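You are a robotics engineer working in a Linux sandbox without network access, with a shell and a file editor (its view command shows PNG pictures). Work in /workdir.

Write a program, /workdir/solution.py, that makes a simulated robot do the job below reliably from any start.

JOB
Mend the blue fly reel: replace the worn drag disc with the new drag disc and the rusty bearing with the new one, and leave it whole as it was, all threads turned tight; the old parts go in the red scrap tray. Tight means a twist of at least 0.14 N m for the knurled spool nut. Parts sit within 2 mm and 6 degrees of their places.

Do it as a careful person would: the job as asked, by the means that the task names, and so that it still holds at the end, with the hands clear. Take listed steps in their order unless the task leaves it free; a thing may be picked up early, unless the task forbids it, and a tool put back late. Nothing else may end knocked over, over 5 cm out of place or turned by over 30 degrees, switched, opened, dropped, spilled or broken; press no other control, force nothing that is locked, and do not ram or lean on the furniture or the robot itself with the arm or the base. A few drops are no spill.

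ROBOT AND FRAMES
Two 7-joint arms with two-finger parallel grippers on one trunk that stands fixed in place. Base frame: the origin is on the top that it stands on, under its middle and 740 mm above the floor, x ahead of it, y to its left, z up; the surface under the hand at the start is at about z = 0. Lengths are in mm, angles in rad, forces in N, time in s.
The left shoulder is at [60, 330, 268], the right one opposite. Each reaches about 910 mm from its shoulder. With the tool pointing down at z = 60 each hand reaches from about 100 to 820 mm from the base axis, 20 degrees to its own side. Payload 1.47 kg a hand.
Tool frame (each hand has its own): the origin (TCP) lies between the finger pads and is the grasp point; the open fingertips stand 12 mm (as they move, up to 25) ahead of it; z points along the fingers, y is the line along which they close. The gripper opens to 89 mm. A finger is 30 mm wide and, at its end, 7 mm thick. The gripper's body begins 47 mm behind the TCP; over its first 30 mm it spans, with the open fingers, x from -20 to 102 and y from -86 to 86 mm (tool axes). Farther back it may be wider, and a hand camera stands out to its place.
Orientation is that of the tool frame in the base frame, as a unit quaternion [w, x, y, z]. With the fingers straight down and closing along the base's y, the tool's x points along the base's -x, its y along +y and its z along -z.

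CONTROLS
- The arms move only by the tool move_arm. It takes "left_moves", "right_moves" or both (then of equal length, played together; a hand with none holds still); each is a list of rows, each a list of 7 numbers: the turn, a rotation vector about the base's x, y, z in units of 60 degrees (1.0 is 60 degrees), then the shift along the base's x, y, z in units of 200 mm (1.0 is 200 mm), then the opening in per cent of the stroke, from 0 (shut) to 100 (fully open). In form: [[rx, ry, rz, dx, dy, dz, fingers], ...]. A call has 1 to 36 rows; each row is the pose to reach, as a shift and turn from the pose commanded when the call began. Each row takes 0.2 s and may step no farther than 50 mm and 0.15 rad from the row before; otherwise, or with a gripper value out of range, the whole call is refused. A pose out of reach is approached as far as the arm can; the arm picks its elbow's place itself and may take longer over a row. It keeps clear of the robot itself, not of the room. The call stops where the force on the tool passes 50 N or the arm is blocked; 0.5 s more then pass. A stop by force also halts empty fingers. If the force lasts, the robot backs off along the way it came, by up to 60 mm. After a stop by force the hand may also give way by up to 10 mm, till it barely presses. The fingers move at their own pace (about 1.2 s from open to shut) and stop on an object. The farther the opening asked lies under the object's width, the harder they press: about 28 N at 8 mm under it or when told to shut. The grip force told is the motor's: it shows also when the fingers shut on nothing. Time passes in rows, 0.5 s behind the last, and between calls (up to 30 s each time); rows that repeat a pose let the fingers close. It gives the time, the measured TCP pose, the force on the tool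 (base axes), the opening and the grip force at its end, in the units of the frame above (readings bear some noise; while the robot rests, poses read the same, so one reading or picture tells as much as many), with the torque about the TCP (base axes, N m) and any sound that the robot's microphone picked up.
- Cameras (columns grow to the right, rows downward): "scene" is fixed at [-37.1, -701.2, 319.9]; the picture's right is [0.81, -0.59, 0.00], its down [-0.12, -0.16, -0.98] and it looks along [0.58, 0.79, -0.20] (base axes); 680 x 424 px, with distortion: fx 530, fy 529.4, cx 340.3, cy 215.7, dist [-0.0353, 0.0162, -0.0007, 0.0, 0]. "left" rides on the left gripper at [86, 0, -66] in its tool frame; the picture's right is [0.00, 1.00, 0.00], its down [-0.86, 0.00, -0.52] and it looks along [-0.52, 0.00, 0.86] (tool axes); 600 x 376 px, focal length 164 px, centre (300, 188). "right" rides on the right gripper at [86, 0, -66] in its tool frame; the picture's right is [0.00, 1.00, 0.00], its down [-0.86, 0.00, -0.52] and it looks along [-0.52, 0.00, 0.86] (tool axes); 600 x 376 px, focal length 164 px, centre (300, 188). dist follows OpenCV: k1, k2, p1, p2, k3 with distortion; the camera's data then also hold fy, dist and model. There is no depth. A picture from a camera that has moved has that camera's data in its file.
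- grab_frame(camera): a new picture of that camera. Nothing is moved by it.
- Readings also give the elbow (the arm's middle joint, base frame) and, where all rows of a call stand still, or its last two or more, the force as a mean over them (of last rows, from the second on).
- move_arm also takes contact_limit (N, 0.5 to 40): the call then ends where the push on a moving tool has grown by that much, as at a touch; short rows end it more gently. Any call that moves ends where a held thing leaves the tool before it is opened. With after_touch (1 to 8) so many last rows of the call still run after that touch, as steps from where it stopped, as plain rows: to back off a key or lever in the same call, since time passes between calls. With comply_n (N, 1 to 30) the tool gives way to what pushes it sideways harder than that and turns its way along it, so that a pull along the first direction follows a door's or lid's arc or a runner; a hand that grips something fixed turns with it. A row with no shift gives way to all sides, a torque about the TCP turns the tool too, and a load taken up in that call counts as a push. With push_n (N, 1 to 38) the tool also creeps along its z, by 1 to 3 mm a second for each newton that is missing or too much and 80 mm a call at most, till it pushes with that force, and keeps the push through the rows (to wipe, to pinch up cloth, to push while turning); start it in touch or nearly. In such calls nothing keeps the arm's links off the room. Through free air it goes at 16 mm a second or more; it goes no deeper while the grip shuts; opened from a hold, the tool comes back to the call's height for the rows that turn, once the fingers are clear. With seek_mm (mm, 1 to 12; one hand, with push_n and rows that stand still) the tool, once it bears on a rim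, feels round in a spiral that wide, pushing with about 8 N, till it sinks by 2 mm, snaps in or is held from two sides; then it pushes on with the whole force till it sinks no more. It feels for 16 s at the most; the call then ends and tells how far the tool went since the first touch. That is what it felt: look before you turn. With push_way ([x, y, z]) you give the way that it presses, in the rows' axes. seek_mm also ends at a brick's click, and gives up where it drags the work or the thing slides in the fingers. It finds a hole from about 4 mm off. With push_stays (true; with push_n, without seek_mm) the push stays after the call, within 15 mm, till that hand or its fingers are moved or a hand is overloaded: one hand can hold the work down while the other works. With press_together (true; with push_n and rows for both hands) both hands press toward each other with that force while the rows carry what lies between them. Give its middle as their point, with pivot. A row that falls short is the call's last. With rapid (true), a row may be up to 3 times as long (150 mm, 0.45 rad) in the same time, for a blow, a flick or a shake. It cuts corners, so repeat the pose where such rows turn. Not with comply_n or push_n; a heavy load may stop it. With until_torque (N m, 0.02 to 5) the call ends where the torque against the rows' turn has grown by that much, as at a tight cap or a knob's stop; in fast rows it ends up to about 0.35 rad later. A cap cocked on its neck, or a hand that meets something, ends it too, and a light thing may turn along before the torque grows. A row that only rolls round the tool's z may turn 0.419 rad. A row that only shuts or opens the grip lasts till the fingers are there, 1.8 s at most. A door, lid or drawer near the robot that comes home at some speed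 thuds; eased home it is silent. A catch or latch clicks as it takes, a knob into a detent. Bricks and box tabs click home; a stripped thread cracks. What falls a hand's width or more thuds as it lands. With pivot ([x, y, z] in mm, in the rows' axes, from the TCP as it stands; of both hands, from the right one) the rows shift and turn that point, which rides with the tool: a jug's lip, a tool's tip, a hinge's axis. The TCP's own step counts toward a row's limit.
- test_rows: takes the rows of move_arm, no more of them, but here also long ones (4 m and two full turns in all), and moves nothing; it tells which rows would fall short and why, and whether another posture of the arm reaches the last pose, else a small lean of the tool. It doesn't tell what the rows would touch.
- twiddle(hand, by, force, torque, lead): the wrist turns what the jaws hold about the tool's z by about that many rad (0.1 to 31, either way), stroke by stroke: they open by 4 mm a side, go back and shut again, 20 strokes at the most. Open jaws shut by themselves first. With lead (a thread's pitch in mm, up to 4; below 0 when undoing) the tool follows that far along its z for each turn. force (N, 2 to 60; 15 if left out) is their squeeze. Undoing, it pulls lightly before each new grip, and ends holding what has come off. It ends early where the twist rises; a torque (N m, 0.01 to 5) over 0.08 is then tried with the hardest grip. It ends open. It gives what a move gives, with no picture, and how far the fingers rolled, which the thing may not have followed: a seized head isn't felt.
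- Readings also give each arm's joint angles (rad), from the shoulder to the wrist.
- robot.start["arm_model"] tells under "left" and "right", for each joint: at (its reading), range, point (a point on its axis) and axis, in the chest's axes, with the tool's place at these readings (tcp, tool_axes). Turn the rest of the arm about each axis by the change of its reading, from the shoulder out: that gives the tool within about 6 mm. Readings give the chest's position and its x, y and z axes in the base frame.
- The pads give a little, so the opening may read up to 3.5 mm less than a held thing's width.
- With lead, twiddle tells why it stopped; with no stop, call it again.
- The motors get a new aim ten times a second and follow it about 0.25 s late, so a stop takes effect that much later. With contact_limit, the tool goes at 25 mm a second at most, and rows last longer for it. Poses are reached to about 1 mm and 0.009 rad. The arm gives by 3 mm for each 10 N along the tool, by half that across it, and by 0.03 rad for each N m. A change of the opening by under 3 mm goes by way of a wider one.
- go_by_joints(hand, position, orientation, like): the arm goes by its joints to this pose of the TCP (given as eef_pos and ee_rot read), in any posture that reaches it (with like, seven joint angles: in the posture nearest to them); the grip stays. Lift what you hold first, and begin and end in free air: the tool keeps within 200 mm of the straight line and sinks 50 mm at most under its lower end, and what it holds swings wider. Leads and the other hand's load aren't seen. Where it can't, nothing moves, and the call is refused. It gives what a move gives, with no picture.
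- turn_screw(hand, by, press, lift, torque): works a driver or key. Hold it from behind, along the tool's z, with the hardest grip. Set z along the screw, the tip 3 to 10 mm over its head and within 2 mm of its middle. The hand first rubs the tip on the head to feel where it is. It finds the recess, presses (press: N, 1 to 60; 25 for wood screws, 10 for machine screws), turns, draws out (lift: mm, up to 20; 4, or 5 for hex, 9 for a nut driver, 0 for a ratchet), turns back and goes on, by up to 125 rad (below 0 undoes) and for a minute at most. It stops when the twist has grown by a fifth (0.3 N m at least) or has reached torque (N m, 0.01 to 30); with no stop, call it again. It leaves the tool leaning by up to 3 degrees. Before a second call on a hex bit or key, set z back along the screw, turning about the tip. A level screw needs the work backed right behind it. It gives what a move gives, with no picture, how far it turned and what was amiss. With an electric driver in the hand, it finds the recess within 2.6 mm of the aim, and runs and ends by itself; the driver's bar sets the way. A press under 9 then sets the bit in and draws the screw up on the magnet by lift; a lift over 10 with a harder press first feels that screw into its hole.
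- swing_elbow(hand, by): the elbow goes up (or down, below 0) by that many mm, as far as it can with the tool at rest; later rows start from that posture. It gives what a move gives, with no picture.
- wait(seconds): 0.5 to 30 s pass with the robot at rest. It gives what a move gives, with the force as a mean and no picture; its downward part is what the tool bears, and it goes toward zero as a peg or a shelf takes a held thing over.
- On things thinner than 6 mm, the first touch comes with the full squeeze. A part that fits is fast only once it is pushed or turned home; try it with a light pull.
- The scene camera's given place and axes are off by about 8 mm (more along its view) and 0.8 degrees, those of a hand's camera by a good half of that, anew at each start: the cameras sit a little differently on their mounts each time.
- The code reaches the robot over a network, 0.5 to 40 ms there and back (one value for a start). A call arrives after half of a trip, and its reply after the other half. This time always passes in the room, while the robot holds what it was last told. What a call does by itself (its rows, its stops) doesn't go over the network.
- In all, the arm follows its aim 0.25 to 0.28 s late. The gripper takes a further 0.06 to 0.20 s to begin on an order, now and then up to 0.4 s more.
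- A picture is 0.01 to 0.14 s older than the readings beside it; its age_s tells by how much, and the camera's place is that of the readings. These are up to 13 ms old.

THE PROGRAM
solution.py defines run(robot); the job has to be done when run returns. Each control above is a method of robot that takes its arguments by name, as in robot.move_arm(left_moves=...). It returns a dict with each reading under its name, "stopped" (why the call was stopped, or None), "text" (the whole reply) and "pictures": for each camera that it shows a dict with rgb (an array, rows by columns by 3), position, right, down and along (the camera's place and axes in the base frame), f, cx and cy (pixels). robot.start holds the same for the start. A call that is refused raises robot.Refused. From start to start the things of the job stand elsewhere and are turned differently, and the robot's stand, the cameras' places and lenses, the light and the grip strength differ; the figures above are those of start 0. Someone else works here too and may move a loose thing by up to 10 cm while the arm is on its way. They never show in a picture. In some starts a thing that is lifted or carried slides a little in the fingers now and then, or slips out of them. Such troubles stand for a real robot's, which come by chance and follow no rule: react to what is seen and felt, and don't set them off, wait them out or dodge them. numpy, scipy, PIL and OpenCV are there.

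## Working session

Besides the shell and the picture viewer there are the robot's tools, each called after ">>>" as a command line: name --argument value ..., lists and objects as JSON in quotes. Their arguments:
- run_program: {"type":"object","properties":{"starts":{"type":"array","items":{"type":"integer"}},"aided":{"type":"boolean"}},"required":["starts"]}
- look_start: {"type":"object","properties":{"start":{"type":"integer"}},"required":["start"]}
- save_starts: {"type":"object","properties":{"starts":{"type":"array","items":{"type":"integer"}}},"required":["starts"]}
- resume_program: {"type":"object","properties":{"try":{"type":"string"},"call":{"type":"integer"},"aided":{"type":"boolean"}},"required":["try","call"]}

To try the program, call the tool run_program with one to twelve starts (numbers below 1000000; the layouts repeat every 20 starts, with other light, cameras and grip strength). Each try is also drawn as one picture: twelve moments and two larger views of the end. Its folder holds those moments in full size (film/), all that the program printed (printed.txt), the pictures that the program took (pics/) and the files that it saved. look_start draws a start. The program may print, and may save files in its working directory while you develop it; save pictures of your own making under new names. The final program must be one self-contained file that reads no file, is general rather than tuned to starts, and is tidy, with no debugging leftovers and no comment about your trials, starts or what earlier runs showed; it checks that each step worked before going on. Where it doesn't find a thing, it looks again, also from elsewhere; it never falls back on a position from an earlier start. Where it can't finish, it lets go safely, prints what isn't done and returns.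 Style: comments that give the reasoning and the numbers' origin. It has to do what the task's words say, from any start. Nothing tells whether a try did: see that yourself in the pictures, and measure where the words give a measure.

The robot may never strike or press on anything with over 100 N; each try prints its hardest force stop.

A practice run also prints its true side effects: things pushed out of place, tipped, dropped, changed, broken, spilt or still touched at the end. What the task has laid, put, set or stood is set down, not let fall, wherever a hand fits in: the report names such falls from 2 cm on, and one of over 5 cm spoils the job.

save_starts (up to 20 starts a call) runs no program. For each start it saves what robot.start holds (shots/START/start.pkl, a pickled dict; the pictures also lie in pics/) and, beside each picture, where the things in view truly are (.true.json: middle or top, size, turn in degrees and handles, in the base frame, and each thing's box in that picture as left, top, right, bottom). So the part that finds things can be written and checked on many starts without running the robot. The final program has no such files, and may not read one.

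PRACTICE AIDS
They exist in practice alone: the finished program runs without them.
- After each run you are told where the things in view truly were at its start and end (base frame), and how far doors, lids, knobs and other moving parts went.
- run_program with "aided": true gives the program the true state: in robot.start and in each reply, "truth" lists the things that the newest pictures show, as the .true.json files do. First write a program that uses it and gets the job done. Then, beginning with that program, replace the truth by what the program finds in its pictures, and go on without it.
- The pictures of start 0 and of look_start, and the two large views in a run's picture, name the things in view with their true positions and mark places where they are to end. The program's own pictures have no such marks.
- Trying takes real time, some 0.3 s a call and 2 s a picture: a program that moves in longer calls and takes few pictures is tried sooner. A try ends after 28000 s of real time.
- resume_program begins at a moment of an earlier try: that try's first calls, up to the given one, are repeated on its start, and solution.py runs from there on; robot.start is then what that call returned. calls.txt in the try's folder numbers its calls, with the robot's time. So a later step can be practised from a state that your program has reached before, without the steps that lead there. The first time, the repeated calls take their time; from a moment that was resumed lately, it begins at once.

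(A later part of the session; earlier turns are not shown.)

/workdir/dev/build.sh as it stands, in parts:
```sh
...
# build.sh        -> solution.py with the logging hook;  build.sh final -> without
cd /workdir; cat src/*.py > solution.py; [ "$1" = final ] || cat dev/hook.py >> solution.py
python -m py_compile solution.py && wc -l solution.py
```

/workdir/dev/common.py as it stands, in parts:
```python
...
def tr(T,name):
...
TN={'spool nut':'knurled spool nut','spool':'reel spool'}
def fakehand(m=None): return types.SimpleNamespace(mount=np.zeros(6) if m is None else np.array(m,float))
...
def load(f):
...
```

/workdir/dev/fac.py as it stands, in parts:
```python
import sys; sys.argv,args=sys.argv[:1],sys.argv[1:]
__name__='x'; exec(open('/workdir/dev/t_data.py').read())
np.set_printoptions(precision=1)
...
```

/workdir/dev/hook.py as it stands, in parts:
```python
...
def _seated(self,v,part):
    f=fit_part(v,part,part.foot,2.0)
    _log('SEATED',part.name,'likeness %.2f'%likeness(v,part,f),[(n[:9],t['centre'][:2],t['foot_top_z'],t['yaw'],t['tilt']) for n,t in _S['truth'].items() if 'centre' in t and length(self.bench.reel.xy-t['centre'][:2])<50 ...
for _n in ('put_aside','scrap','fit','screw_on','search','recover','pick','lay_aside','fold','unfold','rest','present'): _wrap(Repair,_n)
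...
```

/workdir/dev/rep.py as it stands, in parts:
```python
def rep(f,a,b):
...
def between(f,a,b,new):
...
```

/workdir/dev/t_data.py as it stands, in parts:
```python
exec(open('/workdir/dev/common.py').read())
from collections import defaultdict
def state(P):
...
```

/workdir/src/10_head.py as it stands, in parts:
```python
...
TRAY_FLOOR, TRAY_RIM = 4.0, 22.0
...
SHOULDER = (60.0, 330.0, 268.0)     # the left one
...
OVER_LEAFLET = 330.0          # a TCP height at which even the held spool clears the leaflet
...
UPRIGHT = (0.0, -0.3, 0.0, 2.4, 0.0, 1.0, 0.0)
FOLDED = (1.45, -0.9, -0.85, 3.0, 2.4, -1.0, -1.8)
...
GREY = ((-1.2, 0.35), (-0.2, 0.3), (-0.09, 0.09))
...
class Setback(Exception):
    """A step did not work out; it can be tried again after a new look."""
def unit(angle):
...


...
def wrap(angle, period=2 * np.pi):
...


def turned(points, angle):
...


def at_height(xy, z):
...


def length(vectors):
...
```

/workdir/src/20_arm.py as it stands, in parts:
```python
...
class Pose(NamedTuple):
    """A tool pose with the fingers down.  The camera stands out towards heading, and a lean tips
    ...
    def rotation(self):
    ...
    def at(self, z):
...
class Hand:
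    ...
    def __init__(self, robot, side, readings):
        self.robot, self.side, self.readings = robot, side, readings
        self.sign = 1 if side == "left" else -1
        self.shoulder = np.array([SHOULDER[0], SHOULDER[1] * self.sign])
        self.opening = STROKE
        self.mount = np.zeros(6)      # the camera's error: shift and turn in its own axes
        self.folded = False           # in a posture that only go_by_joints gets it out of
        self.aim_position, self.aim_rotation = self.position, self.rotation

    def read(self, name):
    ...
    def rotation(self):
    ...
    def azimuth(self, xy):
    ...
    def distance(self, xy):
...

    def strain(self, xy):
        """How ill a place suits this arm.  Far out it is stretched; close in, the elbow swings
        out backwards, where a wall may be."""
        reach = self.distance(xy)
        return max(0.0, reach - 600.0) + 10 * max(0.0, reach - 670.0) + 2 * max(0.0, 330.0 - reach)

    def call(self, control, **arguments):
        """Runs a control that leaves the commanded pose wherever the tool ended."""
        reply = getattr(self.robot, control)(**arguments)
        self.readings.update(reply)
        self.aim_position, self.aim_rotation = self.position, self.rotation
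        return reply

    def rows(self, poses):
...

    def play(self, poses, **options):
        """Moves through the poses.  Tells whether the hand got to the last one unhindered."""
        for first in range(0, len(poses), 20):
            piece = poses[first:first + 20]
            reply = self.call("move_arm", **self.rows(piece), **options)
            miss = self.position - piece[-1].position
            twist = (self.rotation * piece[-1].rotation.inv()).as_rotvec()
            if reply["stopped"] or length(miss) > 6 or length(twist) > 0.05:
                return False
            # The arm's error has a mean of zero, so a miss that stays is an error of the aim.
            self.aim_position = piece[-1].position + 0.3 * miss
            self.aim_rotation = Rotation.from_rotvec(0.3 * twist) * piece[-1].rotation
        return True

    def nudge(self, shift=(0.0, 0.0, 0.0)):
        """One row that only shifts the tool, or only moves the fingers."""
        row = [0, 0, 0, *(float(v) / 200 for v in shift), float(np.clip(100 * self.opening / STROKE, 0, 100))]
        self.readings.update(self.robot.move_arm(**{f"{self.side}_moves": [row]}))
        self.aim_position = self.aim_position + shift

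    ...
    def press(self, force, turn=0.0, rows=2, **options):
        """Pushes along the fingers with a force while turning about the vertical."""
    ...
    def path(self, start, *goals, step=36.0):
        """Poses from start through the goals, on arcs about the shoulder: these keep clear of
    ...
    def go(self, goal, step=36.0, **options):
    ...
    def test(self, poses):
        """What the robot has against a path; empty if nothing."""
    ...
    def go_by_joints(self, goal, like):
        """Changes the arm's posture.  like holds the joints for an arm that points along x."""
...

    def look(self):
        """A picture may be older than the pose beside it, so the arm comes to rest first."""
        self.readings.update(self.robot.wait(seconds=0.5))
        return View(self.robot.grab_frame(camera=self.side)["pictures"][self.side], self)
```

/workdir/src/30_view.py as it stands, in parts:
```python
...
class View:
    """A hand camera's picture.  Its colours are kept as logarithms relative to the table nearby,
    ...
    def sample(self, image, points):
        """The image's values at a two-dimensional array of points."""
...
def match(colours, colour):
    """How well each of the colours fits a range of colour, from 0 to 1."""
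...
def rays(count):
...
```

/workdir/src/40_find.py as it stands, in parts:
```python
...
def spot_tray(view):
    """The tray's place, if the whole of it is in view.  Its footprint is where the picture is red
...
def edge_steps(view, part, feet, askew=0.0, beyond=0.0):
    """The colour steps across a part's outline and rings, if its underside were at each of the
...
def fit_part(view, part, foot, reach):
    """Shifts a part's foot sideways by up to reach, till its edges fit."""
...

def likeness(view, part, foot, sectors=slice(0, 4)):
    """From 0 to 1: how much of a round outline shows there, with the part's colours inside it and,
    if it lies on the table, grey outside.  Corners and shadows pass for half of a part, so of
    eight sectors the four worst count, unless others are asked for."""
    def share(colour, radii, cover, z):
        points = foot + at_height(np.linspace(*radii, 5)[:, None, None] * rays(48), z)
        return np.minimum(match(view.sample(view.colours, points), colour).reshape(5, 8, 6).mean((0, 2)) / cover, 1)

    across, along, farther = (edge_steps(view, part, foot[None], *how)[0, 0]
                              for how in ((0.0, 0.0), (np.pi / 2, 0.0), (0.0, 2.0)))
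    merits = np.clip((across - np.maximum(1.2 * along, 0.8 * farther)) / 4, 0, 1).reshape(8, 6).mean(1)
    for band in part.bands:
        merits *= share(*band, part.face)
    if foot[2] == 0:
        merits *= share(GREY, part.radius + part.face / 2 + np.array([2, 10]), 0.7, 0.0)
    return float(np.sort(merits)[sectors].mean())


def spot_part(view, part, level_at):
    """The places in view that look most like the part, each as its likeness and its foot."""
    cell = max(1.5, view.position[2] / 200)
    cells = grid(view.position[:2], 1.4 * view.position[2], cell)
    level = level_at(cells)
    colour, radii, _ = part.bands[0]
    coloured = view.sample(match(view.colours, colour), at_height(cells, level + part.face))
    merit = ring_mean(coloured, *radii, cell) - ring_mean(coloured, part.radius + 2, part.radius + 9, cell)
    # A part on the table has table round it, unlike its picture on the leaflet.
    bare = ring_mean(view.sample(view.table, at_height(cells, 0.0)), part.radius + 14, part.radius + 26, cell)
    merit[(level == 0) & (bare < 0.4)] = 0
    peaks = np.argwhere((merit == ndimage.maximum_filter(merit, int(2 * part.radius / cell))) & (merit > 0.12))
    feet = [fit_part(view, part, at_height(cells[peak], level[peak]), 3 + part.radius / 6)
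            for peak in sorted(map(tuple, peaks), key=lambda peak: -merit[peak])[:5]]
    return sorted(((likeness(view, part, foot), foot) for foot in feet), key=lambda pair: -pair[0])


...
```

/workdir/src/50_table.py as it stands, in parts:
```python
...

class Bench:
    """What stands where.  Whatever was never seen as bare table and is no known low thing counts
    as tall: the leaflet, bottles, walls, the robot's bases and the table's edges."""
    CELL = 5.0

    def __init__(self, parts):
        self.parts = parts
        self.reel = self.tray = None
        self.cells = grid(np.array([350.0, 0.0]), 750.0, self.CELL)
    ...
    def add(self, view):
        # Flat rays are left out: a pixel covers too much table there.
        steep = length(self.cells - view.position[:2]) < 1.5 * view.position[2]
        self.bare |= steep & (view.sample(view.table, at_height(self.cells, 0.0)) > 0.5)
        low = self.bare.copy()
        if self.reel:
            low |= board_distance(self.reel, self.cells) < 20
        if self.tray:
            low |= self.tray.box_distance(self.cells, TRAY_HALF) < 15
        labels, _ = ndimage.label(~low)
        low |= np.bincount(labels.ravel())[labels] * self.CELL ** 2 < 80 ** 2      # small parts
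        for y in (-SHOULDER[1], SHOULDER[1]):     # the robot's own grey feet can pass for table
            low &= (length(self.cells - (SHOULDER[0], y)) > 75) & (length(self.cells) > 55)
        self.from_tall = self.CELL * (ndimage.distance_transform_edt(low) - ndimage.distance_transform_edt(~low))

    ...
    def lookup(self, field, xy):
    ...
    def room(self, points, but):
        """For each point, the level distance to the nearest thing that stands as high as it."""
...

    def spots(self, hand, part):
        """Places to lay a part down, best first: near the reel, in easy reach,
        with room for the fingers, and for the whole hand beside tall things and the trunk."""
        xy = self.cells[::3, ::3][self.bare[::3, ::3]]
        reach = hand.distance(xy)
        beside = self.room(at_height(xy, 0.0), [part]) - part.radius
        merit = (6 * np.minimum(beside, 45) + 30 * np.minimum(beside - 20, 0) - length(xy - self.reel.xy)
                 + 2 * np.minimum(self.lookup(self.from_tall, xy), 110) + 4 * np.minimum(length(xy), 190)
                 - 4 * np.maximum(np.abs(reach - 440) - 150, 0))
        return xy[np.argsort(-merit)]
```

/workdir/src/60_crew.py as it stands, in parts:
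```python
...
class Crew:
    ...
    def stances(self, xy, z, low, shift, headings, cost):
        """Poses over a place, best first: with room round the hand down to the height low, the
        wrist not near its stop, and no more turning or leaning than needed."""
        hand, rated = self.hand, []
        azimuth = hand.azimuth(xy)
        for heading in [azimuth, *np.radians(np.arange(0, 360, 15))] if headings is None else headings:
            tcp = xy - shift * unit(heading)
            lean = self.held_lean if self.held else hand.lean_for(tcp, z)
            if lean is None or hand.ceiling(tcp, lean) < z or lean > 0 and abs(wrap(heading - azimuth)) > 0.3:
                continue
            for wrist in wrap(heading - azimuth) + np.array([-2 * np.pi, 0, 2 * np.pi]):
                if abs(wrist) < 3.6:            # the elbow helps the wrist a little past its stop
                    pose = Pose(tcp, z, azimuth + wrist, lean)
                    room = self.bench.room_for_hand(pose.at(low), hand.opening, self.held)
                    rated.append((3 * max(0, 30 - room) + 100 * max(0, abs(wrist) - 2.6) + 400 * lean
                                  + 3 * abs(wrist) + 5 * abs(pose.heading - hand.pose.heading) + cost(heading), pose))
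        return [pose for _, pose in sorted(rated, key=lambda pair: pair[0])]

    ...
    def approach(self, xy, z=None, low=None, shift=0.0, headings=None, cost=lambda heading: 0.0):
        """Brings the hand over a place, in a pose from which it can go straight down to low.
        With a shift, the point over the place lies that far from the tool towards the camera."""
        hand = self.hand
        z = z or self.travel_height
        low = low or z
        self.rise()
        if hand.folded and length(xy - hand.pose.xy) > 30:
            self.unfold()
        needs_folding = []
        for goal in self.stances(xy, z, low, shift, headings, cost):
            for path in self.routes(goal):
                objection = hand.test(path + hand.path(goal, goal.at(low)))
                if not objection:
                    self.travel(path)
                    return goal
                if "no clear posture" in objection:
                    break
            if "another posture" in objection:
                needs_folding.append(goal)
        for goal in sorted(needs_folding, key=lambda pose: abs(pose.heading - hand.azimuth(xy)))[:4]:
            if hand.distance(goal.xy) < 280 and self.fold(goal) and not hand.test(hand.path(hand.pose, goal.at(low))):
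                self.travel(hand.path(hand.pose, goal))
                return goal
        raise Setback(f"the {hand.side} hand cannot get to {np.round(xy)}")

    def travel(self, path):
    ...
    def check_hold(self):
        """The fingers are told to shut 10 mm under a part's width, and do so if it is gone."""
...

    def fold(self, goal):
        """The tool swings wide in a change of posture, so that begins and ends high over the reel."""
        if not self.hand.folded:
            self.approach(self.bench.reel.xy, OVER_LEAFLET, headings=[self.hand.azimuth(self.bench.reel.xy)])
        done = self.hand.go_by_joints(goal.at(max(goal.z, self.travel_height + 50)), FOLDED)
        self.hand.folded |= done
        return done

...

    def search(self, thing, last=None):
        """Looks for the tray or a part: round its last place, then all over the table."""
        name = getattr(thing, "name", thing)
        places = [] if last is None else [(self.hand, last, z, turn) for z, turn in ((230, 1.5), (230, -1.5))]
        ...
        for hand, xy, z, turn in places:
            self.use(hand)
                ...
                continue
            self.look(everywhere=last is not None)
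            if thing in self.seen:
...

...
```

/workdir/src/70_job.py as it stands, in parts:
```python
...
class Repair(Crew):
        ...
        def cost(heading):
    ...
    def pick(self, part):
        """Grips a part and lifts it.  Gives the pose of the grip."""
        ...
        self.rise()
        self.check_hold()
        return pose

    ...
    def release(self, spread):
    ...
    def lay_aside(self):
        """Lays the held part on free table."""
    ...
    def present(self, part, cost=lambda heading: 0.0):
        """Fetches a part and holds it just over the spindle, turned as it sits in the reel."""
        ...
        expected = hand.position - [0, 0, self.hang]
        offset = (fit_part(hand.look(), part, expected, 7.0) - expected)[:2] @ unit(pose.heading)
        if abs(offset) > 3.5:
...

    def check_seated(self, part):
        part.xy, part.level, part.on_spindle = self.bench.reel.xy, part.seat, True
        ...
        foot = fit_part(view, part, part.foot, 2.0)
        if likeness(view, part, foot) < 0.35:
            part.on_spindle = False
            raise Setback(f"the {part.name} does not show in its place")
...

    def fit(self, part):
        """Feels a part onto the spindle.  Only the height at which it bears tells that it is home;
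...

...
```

View /tmp/a.png

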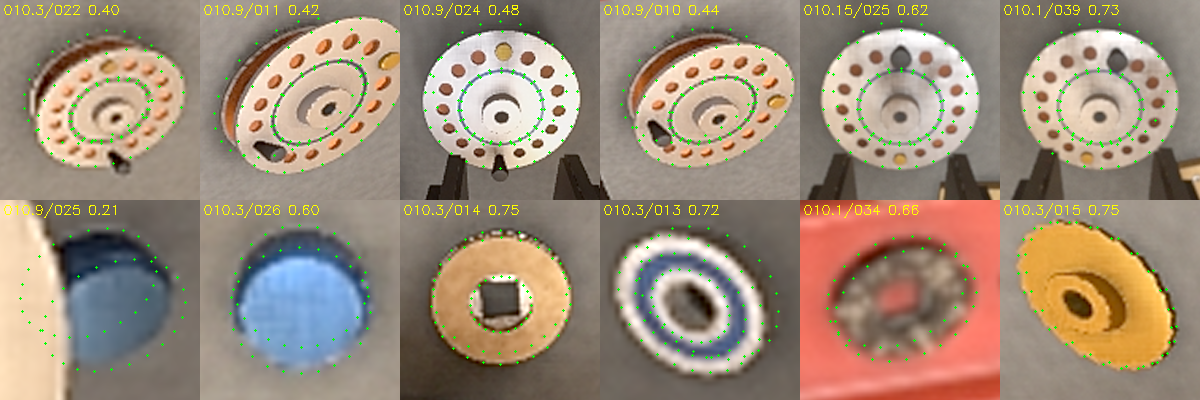

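```bash
cd /workdir && cat > /tmp/e.py <<'EOF'
import sys; sys.path.insert(0,'/workdir/dev')
from rep import *
F='src/40_find.py'
between(F,"def likeness(","def spot_part",'''def likeness(view, part, foot, sectors=slice(0, 4)):
    """From 0 to 1: how much of a round outline shows there, with the part's colours inside it and,
    if it lies on the table, grey outside.  Corners and shadows pass for half of a part, so of
    eight sectors the four worst count, unless others are asked for."""
    def shares(colour, radii, z):
        points = foot + at_height(np.linspace(*radii, 5)[:, None, None] * rays(48), z)
        return match(view.sample(view.colours, points), colour).reshape(5, 8, 6).mean((0, 2))

    across, along, farther = (edge_steps(view, part, foot[None], *how)[0, 0]
                              for how in ((0.0, 0.0), (np.pi / 2, 0.0), (0.0, 2.0)))
    merits = np.clip((across - np.maximum(1.2 * along, 0.8 * farther)) / 4, 0, 1).reshape(8, 6).mean(1)
    for colour, radii, cover in part.bands:
        merits *= np.minimum(shares(colour, radii, part.face) / cover, 1)
    if foot[2] == 0:
        beside = part.radius + part.face / 2
        merits *= min(shares(GREY, (beside + 2, beside + 10), 0.0).mean() / 0.6, 1)
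    return float(np.sort(merits)[sectors].mean())


''')
A='src/20_arm.py'
rep(A,'''        self.folded = False           # in a posture that only go_by_joints gets it out of
''','''        self.folded = False           # in a posture that only go_by_joints gets it out of
        self.barred = []              # places that it turned out not to get to
''')
between(A,"    def strain(","    def call(",'''    def strain(self, xy):
        """How ill places suit this arm.  Far out it is stretched; close in, the elbow swings out
        backwards, where a wall may be; and the trunk or the other arm can be in the way."""
        reach, way = self.distance(xy), xy - self.shoulder
        from_trunk = length(self.shoulder + way * np.clip(-way @ self.shoulder / (reach ** 2 + 1), 0, 1)[..., None])
        shortfalls = ((1, reach - 600), (10, reach - 670), (2, 330 - reach), (3, 120 - from_trunk),
                      (3, 270 - length(xy - self.shoulder * [1, -1])),
                      *((30, 60 - length(xy - place)) for place in self.barred))
        return sum(weight * np.maximum(shortfall, 0) for weight, shortfall in shortfalls)

''')
between(A,"    def play(","    def nudge(",'''    def play(self, poses, **options):
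        """Moves through the poses.  Tells whether the hand got to the last one unhindered."""
        for first in range(0, len(poses), 20):
            piece = poses[first:first + 20]
            if self.call("move_arm", **self.rows(piece), **options)["stopped"]:
                return False
            if length(self.position - piece[-1].position) > 3:      # a swinging elbow makes the tool lag
                self.call("wait", seconds=1.0)
            miss = self.position - piece[-1].position
            twist = (self.rotation * piece[-1].rotation.inv()).as_rotvec()
            if length(miss) > 12 or length(twist) > 0.06:
                return False
            if length(miss) < 3:      # the arm's error has a mean of zero: what stays is the aim's
                self.aim_position = piece[-1].position + 0.3 * miss
                self.aim_rotation = Rotation.from_rotvec(0.3 * twist) * piece[-1].rotation
        return True

''')
T='src/50_table.py'
rep(T,'''class Bench:''','''def on_robot(xy):
    """Whether places lie on the feet of the trunk and the arms, whose grey can pass for table."""
    return (length(xy) < 55) | (np.hypot(xy[..., 0] - SHOULDER[0], np.abs(xy[..., 1]) - SHOULDER[1]) < 75)


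class Bench:''')
between(T,"        for y in (-SHOULDER[1], SHOULDER[1]):","        self.from_tall = self.CELL","        low &= ~on_robot(self.cells)\n")
between(T,"    def spots(",None,'''    def spots(self, hand, part):
        """Places to lay a part down, best first: near the reel, in easy reach ahead of the robot,
        with room for the fingers, and for the whole hand beside tall things."""
        xy = self.cells[::3, ::3][self.bare[::3, ::3]]
        beside = self.room(at_height(xy, 0.0), [part]) - part.radius
        merit = (6 * np.minimum(beside, 45) + 30 * np.minimum(beside - 20, 0) - length(xy - self.reel.xy)
                 + 2 * np.minimum(self.lookup(self.from_tall, xy), 110) + 3 * np.minimum(length(xy), 170)
                 + 2 * np.minimum(xy[:, 0], 80) - 2 * hand.strain(xy))
        return xy[np.argsort(-merit)]
''')
C='src/60_crew.py'
rep(C,'''                    rated.append((3 * max(0, 30 - room) + 100 * max(0, abs(wrist) - 2.6) + 400 * lean
                                  + 3 * abs(wrist) + 5 * abs(pose.heading - hand.pose.heading) + cost(heading), pose))''','''                    rated.append((3 * max(0, 30 - room) + 100 * max(0, abs(wrist) - 2.6) + 3 * abs(wrist)
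                                  + 5 * abs(pose.heading - hand.pose.heading) + 400 * lean
                                  + 0.2 * hand.strain(tcp) + cost(heading), pose))''')
rep(C,'''            if hand.distance(goal.xy) < 280 and self.fold(goal) and not hand.test(hand.path(hand.pose, goal.at(low))):
                self.travel(hand.path(hand.pose, goal))
                return goal
''','''            if hand.distance(goal.xy) < 280 and self.fold(goal, low):
                self.travel(hand.path(hand.pose, goal))
                return goal
        hand.barred.append(xy)
''')
between(C,"    def fold(","    def look(",'''    def fold(self, goal, low):
        """Folds the arm over a place beside its base, and tells whether it can go down there.
        The tool swings wide in a change of posture, so that is done as high up as may be."""
        hand, reel = self.hand, self.bench.reel
        if not hand.folded:
            self.approach(reel.xy, OVER_LEAFLET, headings=[hand.azimuth(reel.xy)])
        for z in (OVER_LEAFLET, 250.0, self.travel_height + 50):
            if hand.go_by_joints(goal.at(max(z, goal.z)), FOLDED):
                hand.folded = True
                self.check_hold()
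                if not hand.test(hand.path(hand.pose, hand.pose.at(low))):
                    return True
        return False

    def unfold(self):
        hand, xy = self.hand, self.bench.reel.xy
        for z in (OVER_LEAFLET, 250.0, self.travel_height + 50):
            if not hand.test(hand.path(hand.pose, hand.pose.at(z))):
                hand.go(hand.pose.at(z))
                break
        hand.folded = not hand.go_by_joints(Pose(xy, OVER_LEAFLET, hand.azimuth(xy)), UPRIGHT)
        self.check_hold()
        if hand.folded:
            raise Setback(f"the {hand.side} arm did not get back to its usual posture")

''')
rep(C,'''                self.travel(hand.path(hand.pose, goal))
                return goal
        hand.barred''','''                goal = goal._replace(heading=hand.pose.heading + wrap(goal.heading - hand.pose.heading))
                self.travel(hand.path(hand.pose, goal))
                return goal
        hand.barred''')
between(C,"    def look(","    def search(",'''    def look(self, view=None, lost=None):
        """Takes a picture and notes where it shows the tray and the loose parts.  Unless a part
        is lost, it can only have been moved by about 100 mm, and not onto the reel."""
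        bench, view = self.bench, view or self.hand.look()
        tray = spot_tray(view)
        bench.tray = tray or bench.tray
        bench.add(view)
        rated = []
        for part in bench.parts:
            if part.on_spindle or part is self.held:
                continue
            for merit, foot in spot_part(view, part, bench.level_at):
                moved = 100.0 if part.xy is None or part is lost else length(foot[:2] - part.xy)
                if moved < 130 and (part is lost or foot[2] <= max(part.level, TRAY_FLOOR)):
                    rated.append((merit + 0.25 * (moved < 20), part, foot))
        self.seen = []
        for merit, part, foot in sorted(rated, key=lambda found: -found[0]):
            taken = any(other is part or length(other.foot - foot) < other.radius for other in self.seen)
            if merit > 0.55 and not taken and not on_robot(foot[:2]):       # other shapes stay under 0.5
                part.xy, part.level = foot[:2], foot[2]
                self.seen.append(part)
        self.seen += ["tray"] if tray else []
        return view

''')
rep(C,"self.look(everywhere=last is not None)","self.look(lost=thing)")
J='src/70_job.py'
rep(J,"fit_part(hand.look(), part, expected, 7.0)","fit_part(hand.look(), part, expected, 12.0)")
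rep(J,"        if likeness(view, part, foot) < 0.35:\n","        if likeness(view, part, foot, slice(2, 8)) < 0.35:      # the spindle hides some of it\n")
between(J,"    def fit(self","        self.check_hold()\n        self.held, self.nut_threaded",'''    def push_on(self, level):
        """Pushes the held part down the spindle, feeling for the hole if it bears above a level.
        Feeling round with a part that is home would only work it out of the fingers."""
        hand = self.hand
        for options in ({}, {"seek_mm": 4}, {"seek_mm": 4}):
            hand.press(5, **options)
            self.check_hold()
            if hand.pose.z - self.hang < level + 2.5:
                return True
        return False

    def fit(self, part):
        """Puts a part on the spindle; the height at which it bears tells that it is home.  A disc
        that rests on top of its square seat is tried a little turned."""
        pose, hand = self.present(part), self.hand
        for turn in (0, 5, -5, 11, -11) if part is self.disc else (0,):
            if turn:
                hand.go(pose._replace(z=hand.pose.z + 3, heading=pose.heading + np.radians(turn)), step=3)
            if self.push_on(part.seat):
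                self.release(7)
                return self.check_seated(part)
        raise Setback(f"the {part.name} does not go down to its seat")

    def screw_on(self, nut):
        """Starts the nut by half a turn under a light push, so that it holds when the fingers
        first open, then runs it down and tightens it."""
        if self.nut_threaded:
            self.pick(nut)
            self.lay_aside()
        reel = self.bench.reel
        self.present(nut, cost=lambda heading: 100 * abs(wrap(heading - self.hand.azimuth(reel.xy) - 1.4)))
        hand = self.hand
        hand.press(6, seek_mm=2)
        self.check_hold()
        hand.press(6, turn=-2.9, rows=10, until_torque=0.12)
''')
rep('dev/hook.py',"likeness(v,part,f),","likeness(v,part,f,slice(2,8)),")
EOF
python /tmp/e.py; dev/build.sh; cat > dev/t_seat.py <<'EOF'
import sys; sys.argv,args=sys.argv[:1],sys.argv[1:]
__name__='x'; exec(open('/workdir/dev/t_data.py').read())
R=defaultdict(list)
for f in sorted(sum((glob.glob(a+'/v*.pkl') for a in args),[])):
    P=pickle.load(open(f,'rb')); nm=f.split('/')[1].replace('_start','.')+'/'+f[-7:-4]
    if P['why'] not in('check_seated','present'): continue
    P=load(f); v=View(P,fakehand(P['mount'])); b=state(P)
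    order=[b.parts[i] for i in (5,3,6,1,0)]
    if P['why']=='check_seated':
        k=max(i for i,p in enumerate(order) if p.on_spindle)
        for j,tag in ((k,'seated'),(k+1,'absent')):
            if j>4: continue
            p=order[j]; foot=at_height(b.reel.xy,p.seat); g=fit_part(v,p,foot,2.0); u=unit(P['heading'])
            R[p.name,tag].append('%.2f'%likeness(v,p,g,slice(2,8))+('(%.1f)'%((g-foot)[:2]@u) if j==k else ''))
    else:
        p=[p for p in b.parts if p.name==P['held']][0]; t=tr(P['truth'],TN.get(p.name,p.name))
        e=P['tcp']-[0,0,P['hang']]; g=fit_part(v,p,e,12.0)
        R[p.name,'held'].append('%.2f(%.1f,%.1f)'%(likeness(v,p,g,slice(4,8)),*turned(g[:2]-(t['centre'][:2] if t else e[:2]),-P['heading'])))
for k in sorted(R): print(k,*R[k])
EOF
python dev/t_seat.py runs/010*
```

```text
1325 solution.py
('clutch plate', 'absent') 0.00 0.00 0.00 0.00
('clutch plate', 'held') 0.71(-0.2,0.1) 0.69(0.8,0.6) 0.48(0.8,-0.7) 0.42(1.8,0.4)
('clutch plate', 'seated') 0.93(-1.2) 0.91(0.4) 0.86(-0.2) 0.90(-0.7)
('new bearing', 'absent') 0.00 0.00 0.00 0.00
('new bearing', 'held') 0.29(0.5,-0.5) 0.06(-0.4,-0.5) 0.31(-0.1,-0.0) 0.11(0.5,-1.0) 0.14(0.4,-0.7) 0.05(0.2,-0.9) 0.00(0.1,0.3) 0.12(1.1,-0.4) 0.01(0.6,-0.4)
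('new bearing', 'seated') 0.77(-0.4) 0.93(0.3) 0.94(0.2) 0.87(0.7)
('new drag disc', 'held') 0.77(-0.0,-0.8) 0.98(0.4,0.6) 1.00(-0.9,-0.6) 1.00(-0.6,0.0)
('new drag disc', 'seated') 1.00(-0.1) 0.86(0.4) 1.00(-0.8) 1.00(-0.5)
('spool', 'absent') 0.12 0.04 0.06 0.07
('spool', 'held') 0.50(0.4,-0.7) 0.48(0.5,-0.3) 0.42(-0.4,0.5) 0.80(0.2,-0.1)
('spool', 'seated') 0.84(0.4) 0.86(0.1) 0.83(0.2) 0.96(0.1)
('spool nut', 'absent') 0.00 0.00 0.00 0.00
('spool nut', 'held') 0.89(0.3,0.1) 0.68(1.2,0.1) 0.97(0.3,1.0) 1.00(0.4,0.5)
('spool nut', 'seated') 1.00(0.5) 0.97(1.0) 0.94(0.4) 0.94(0.6)
```

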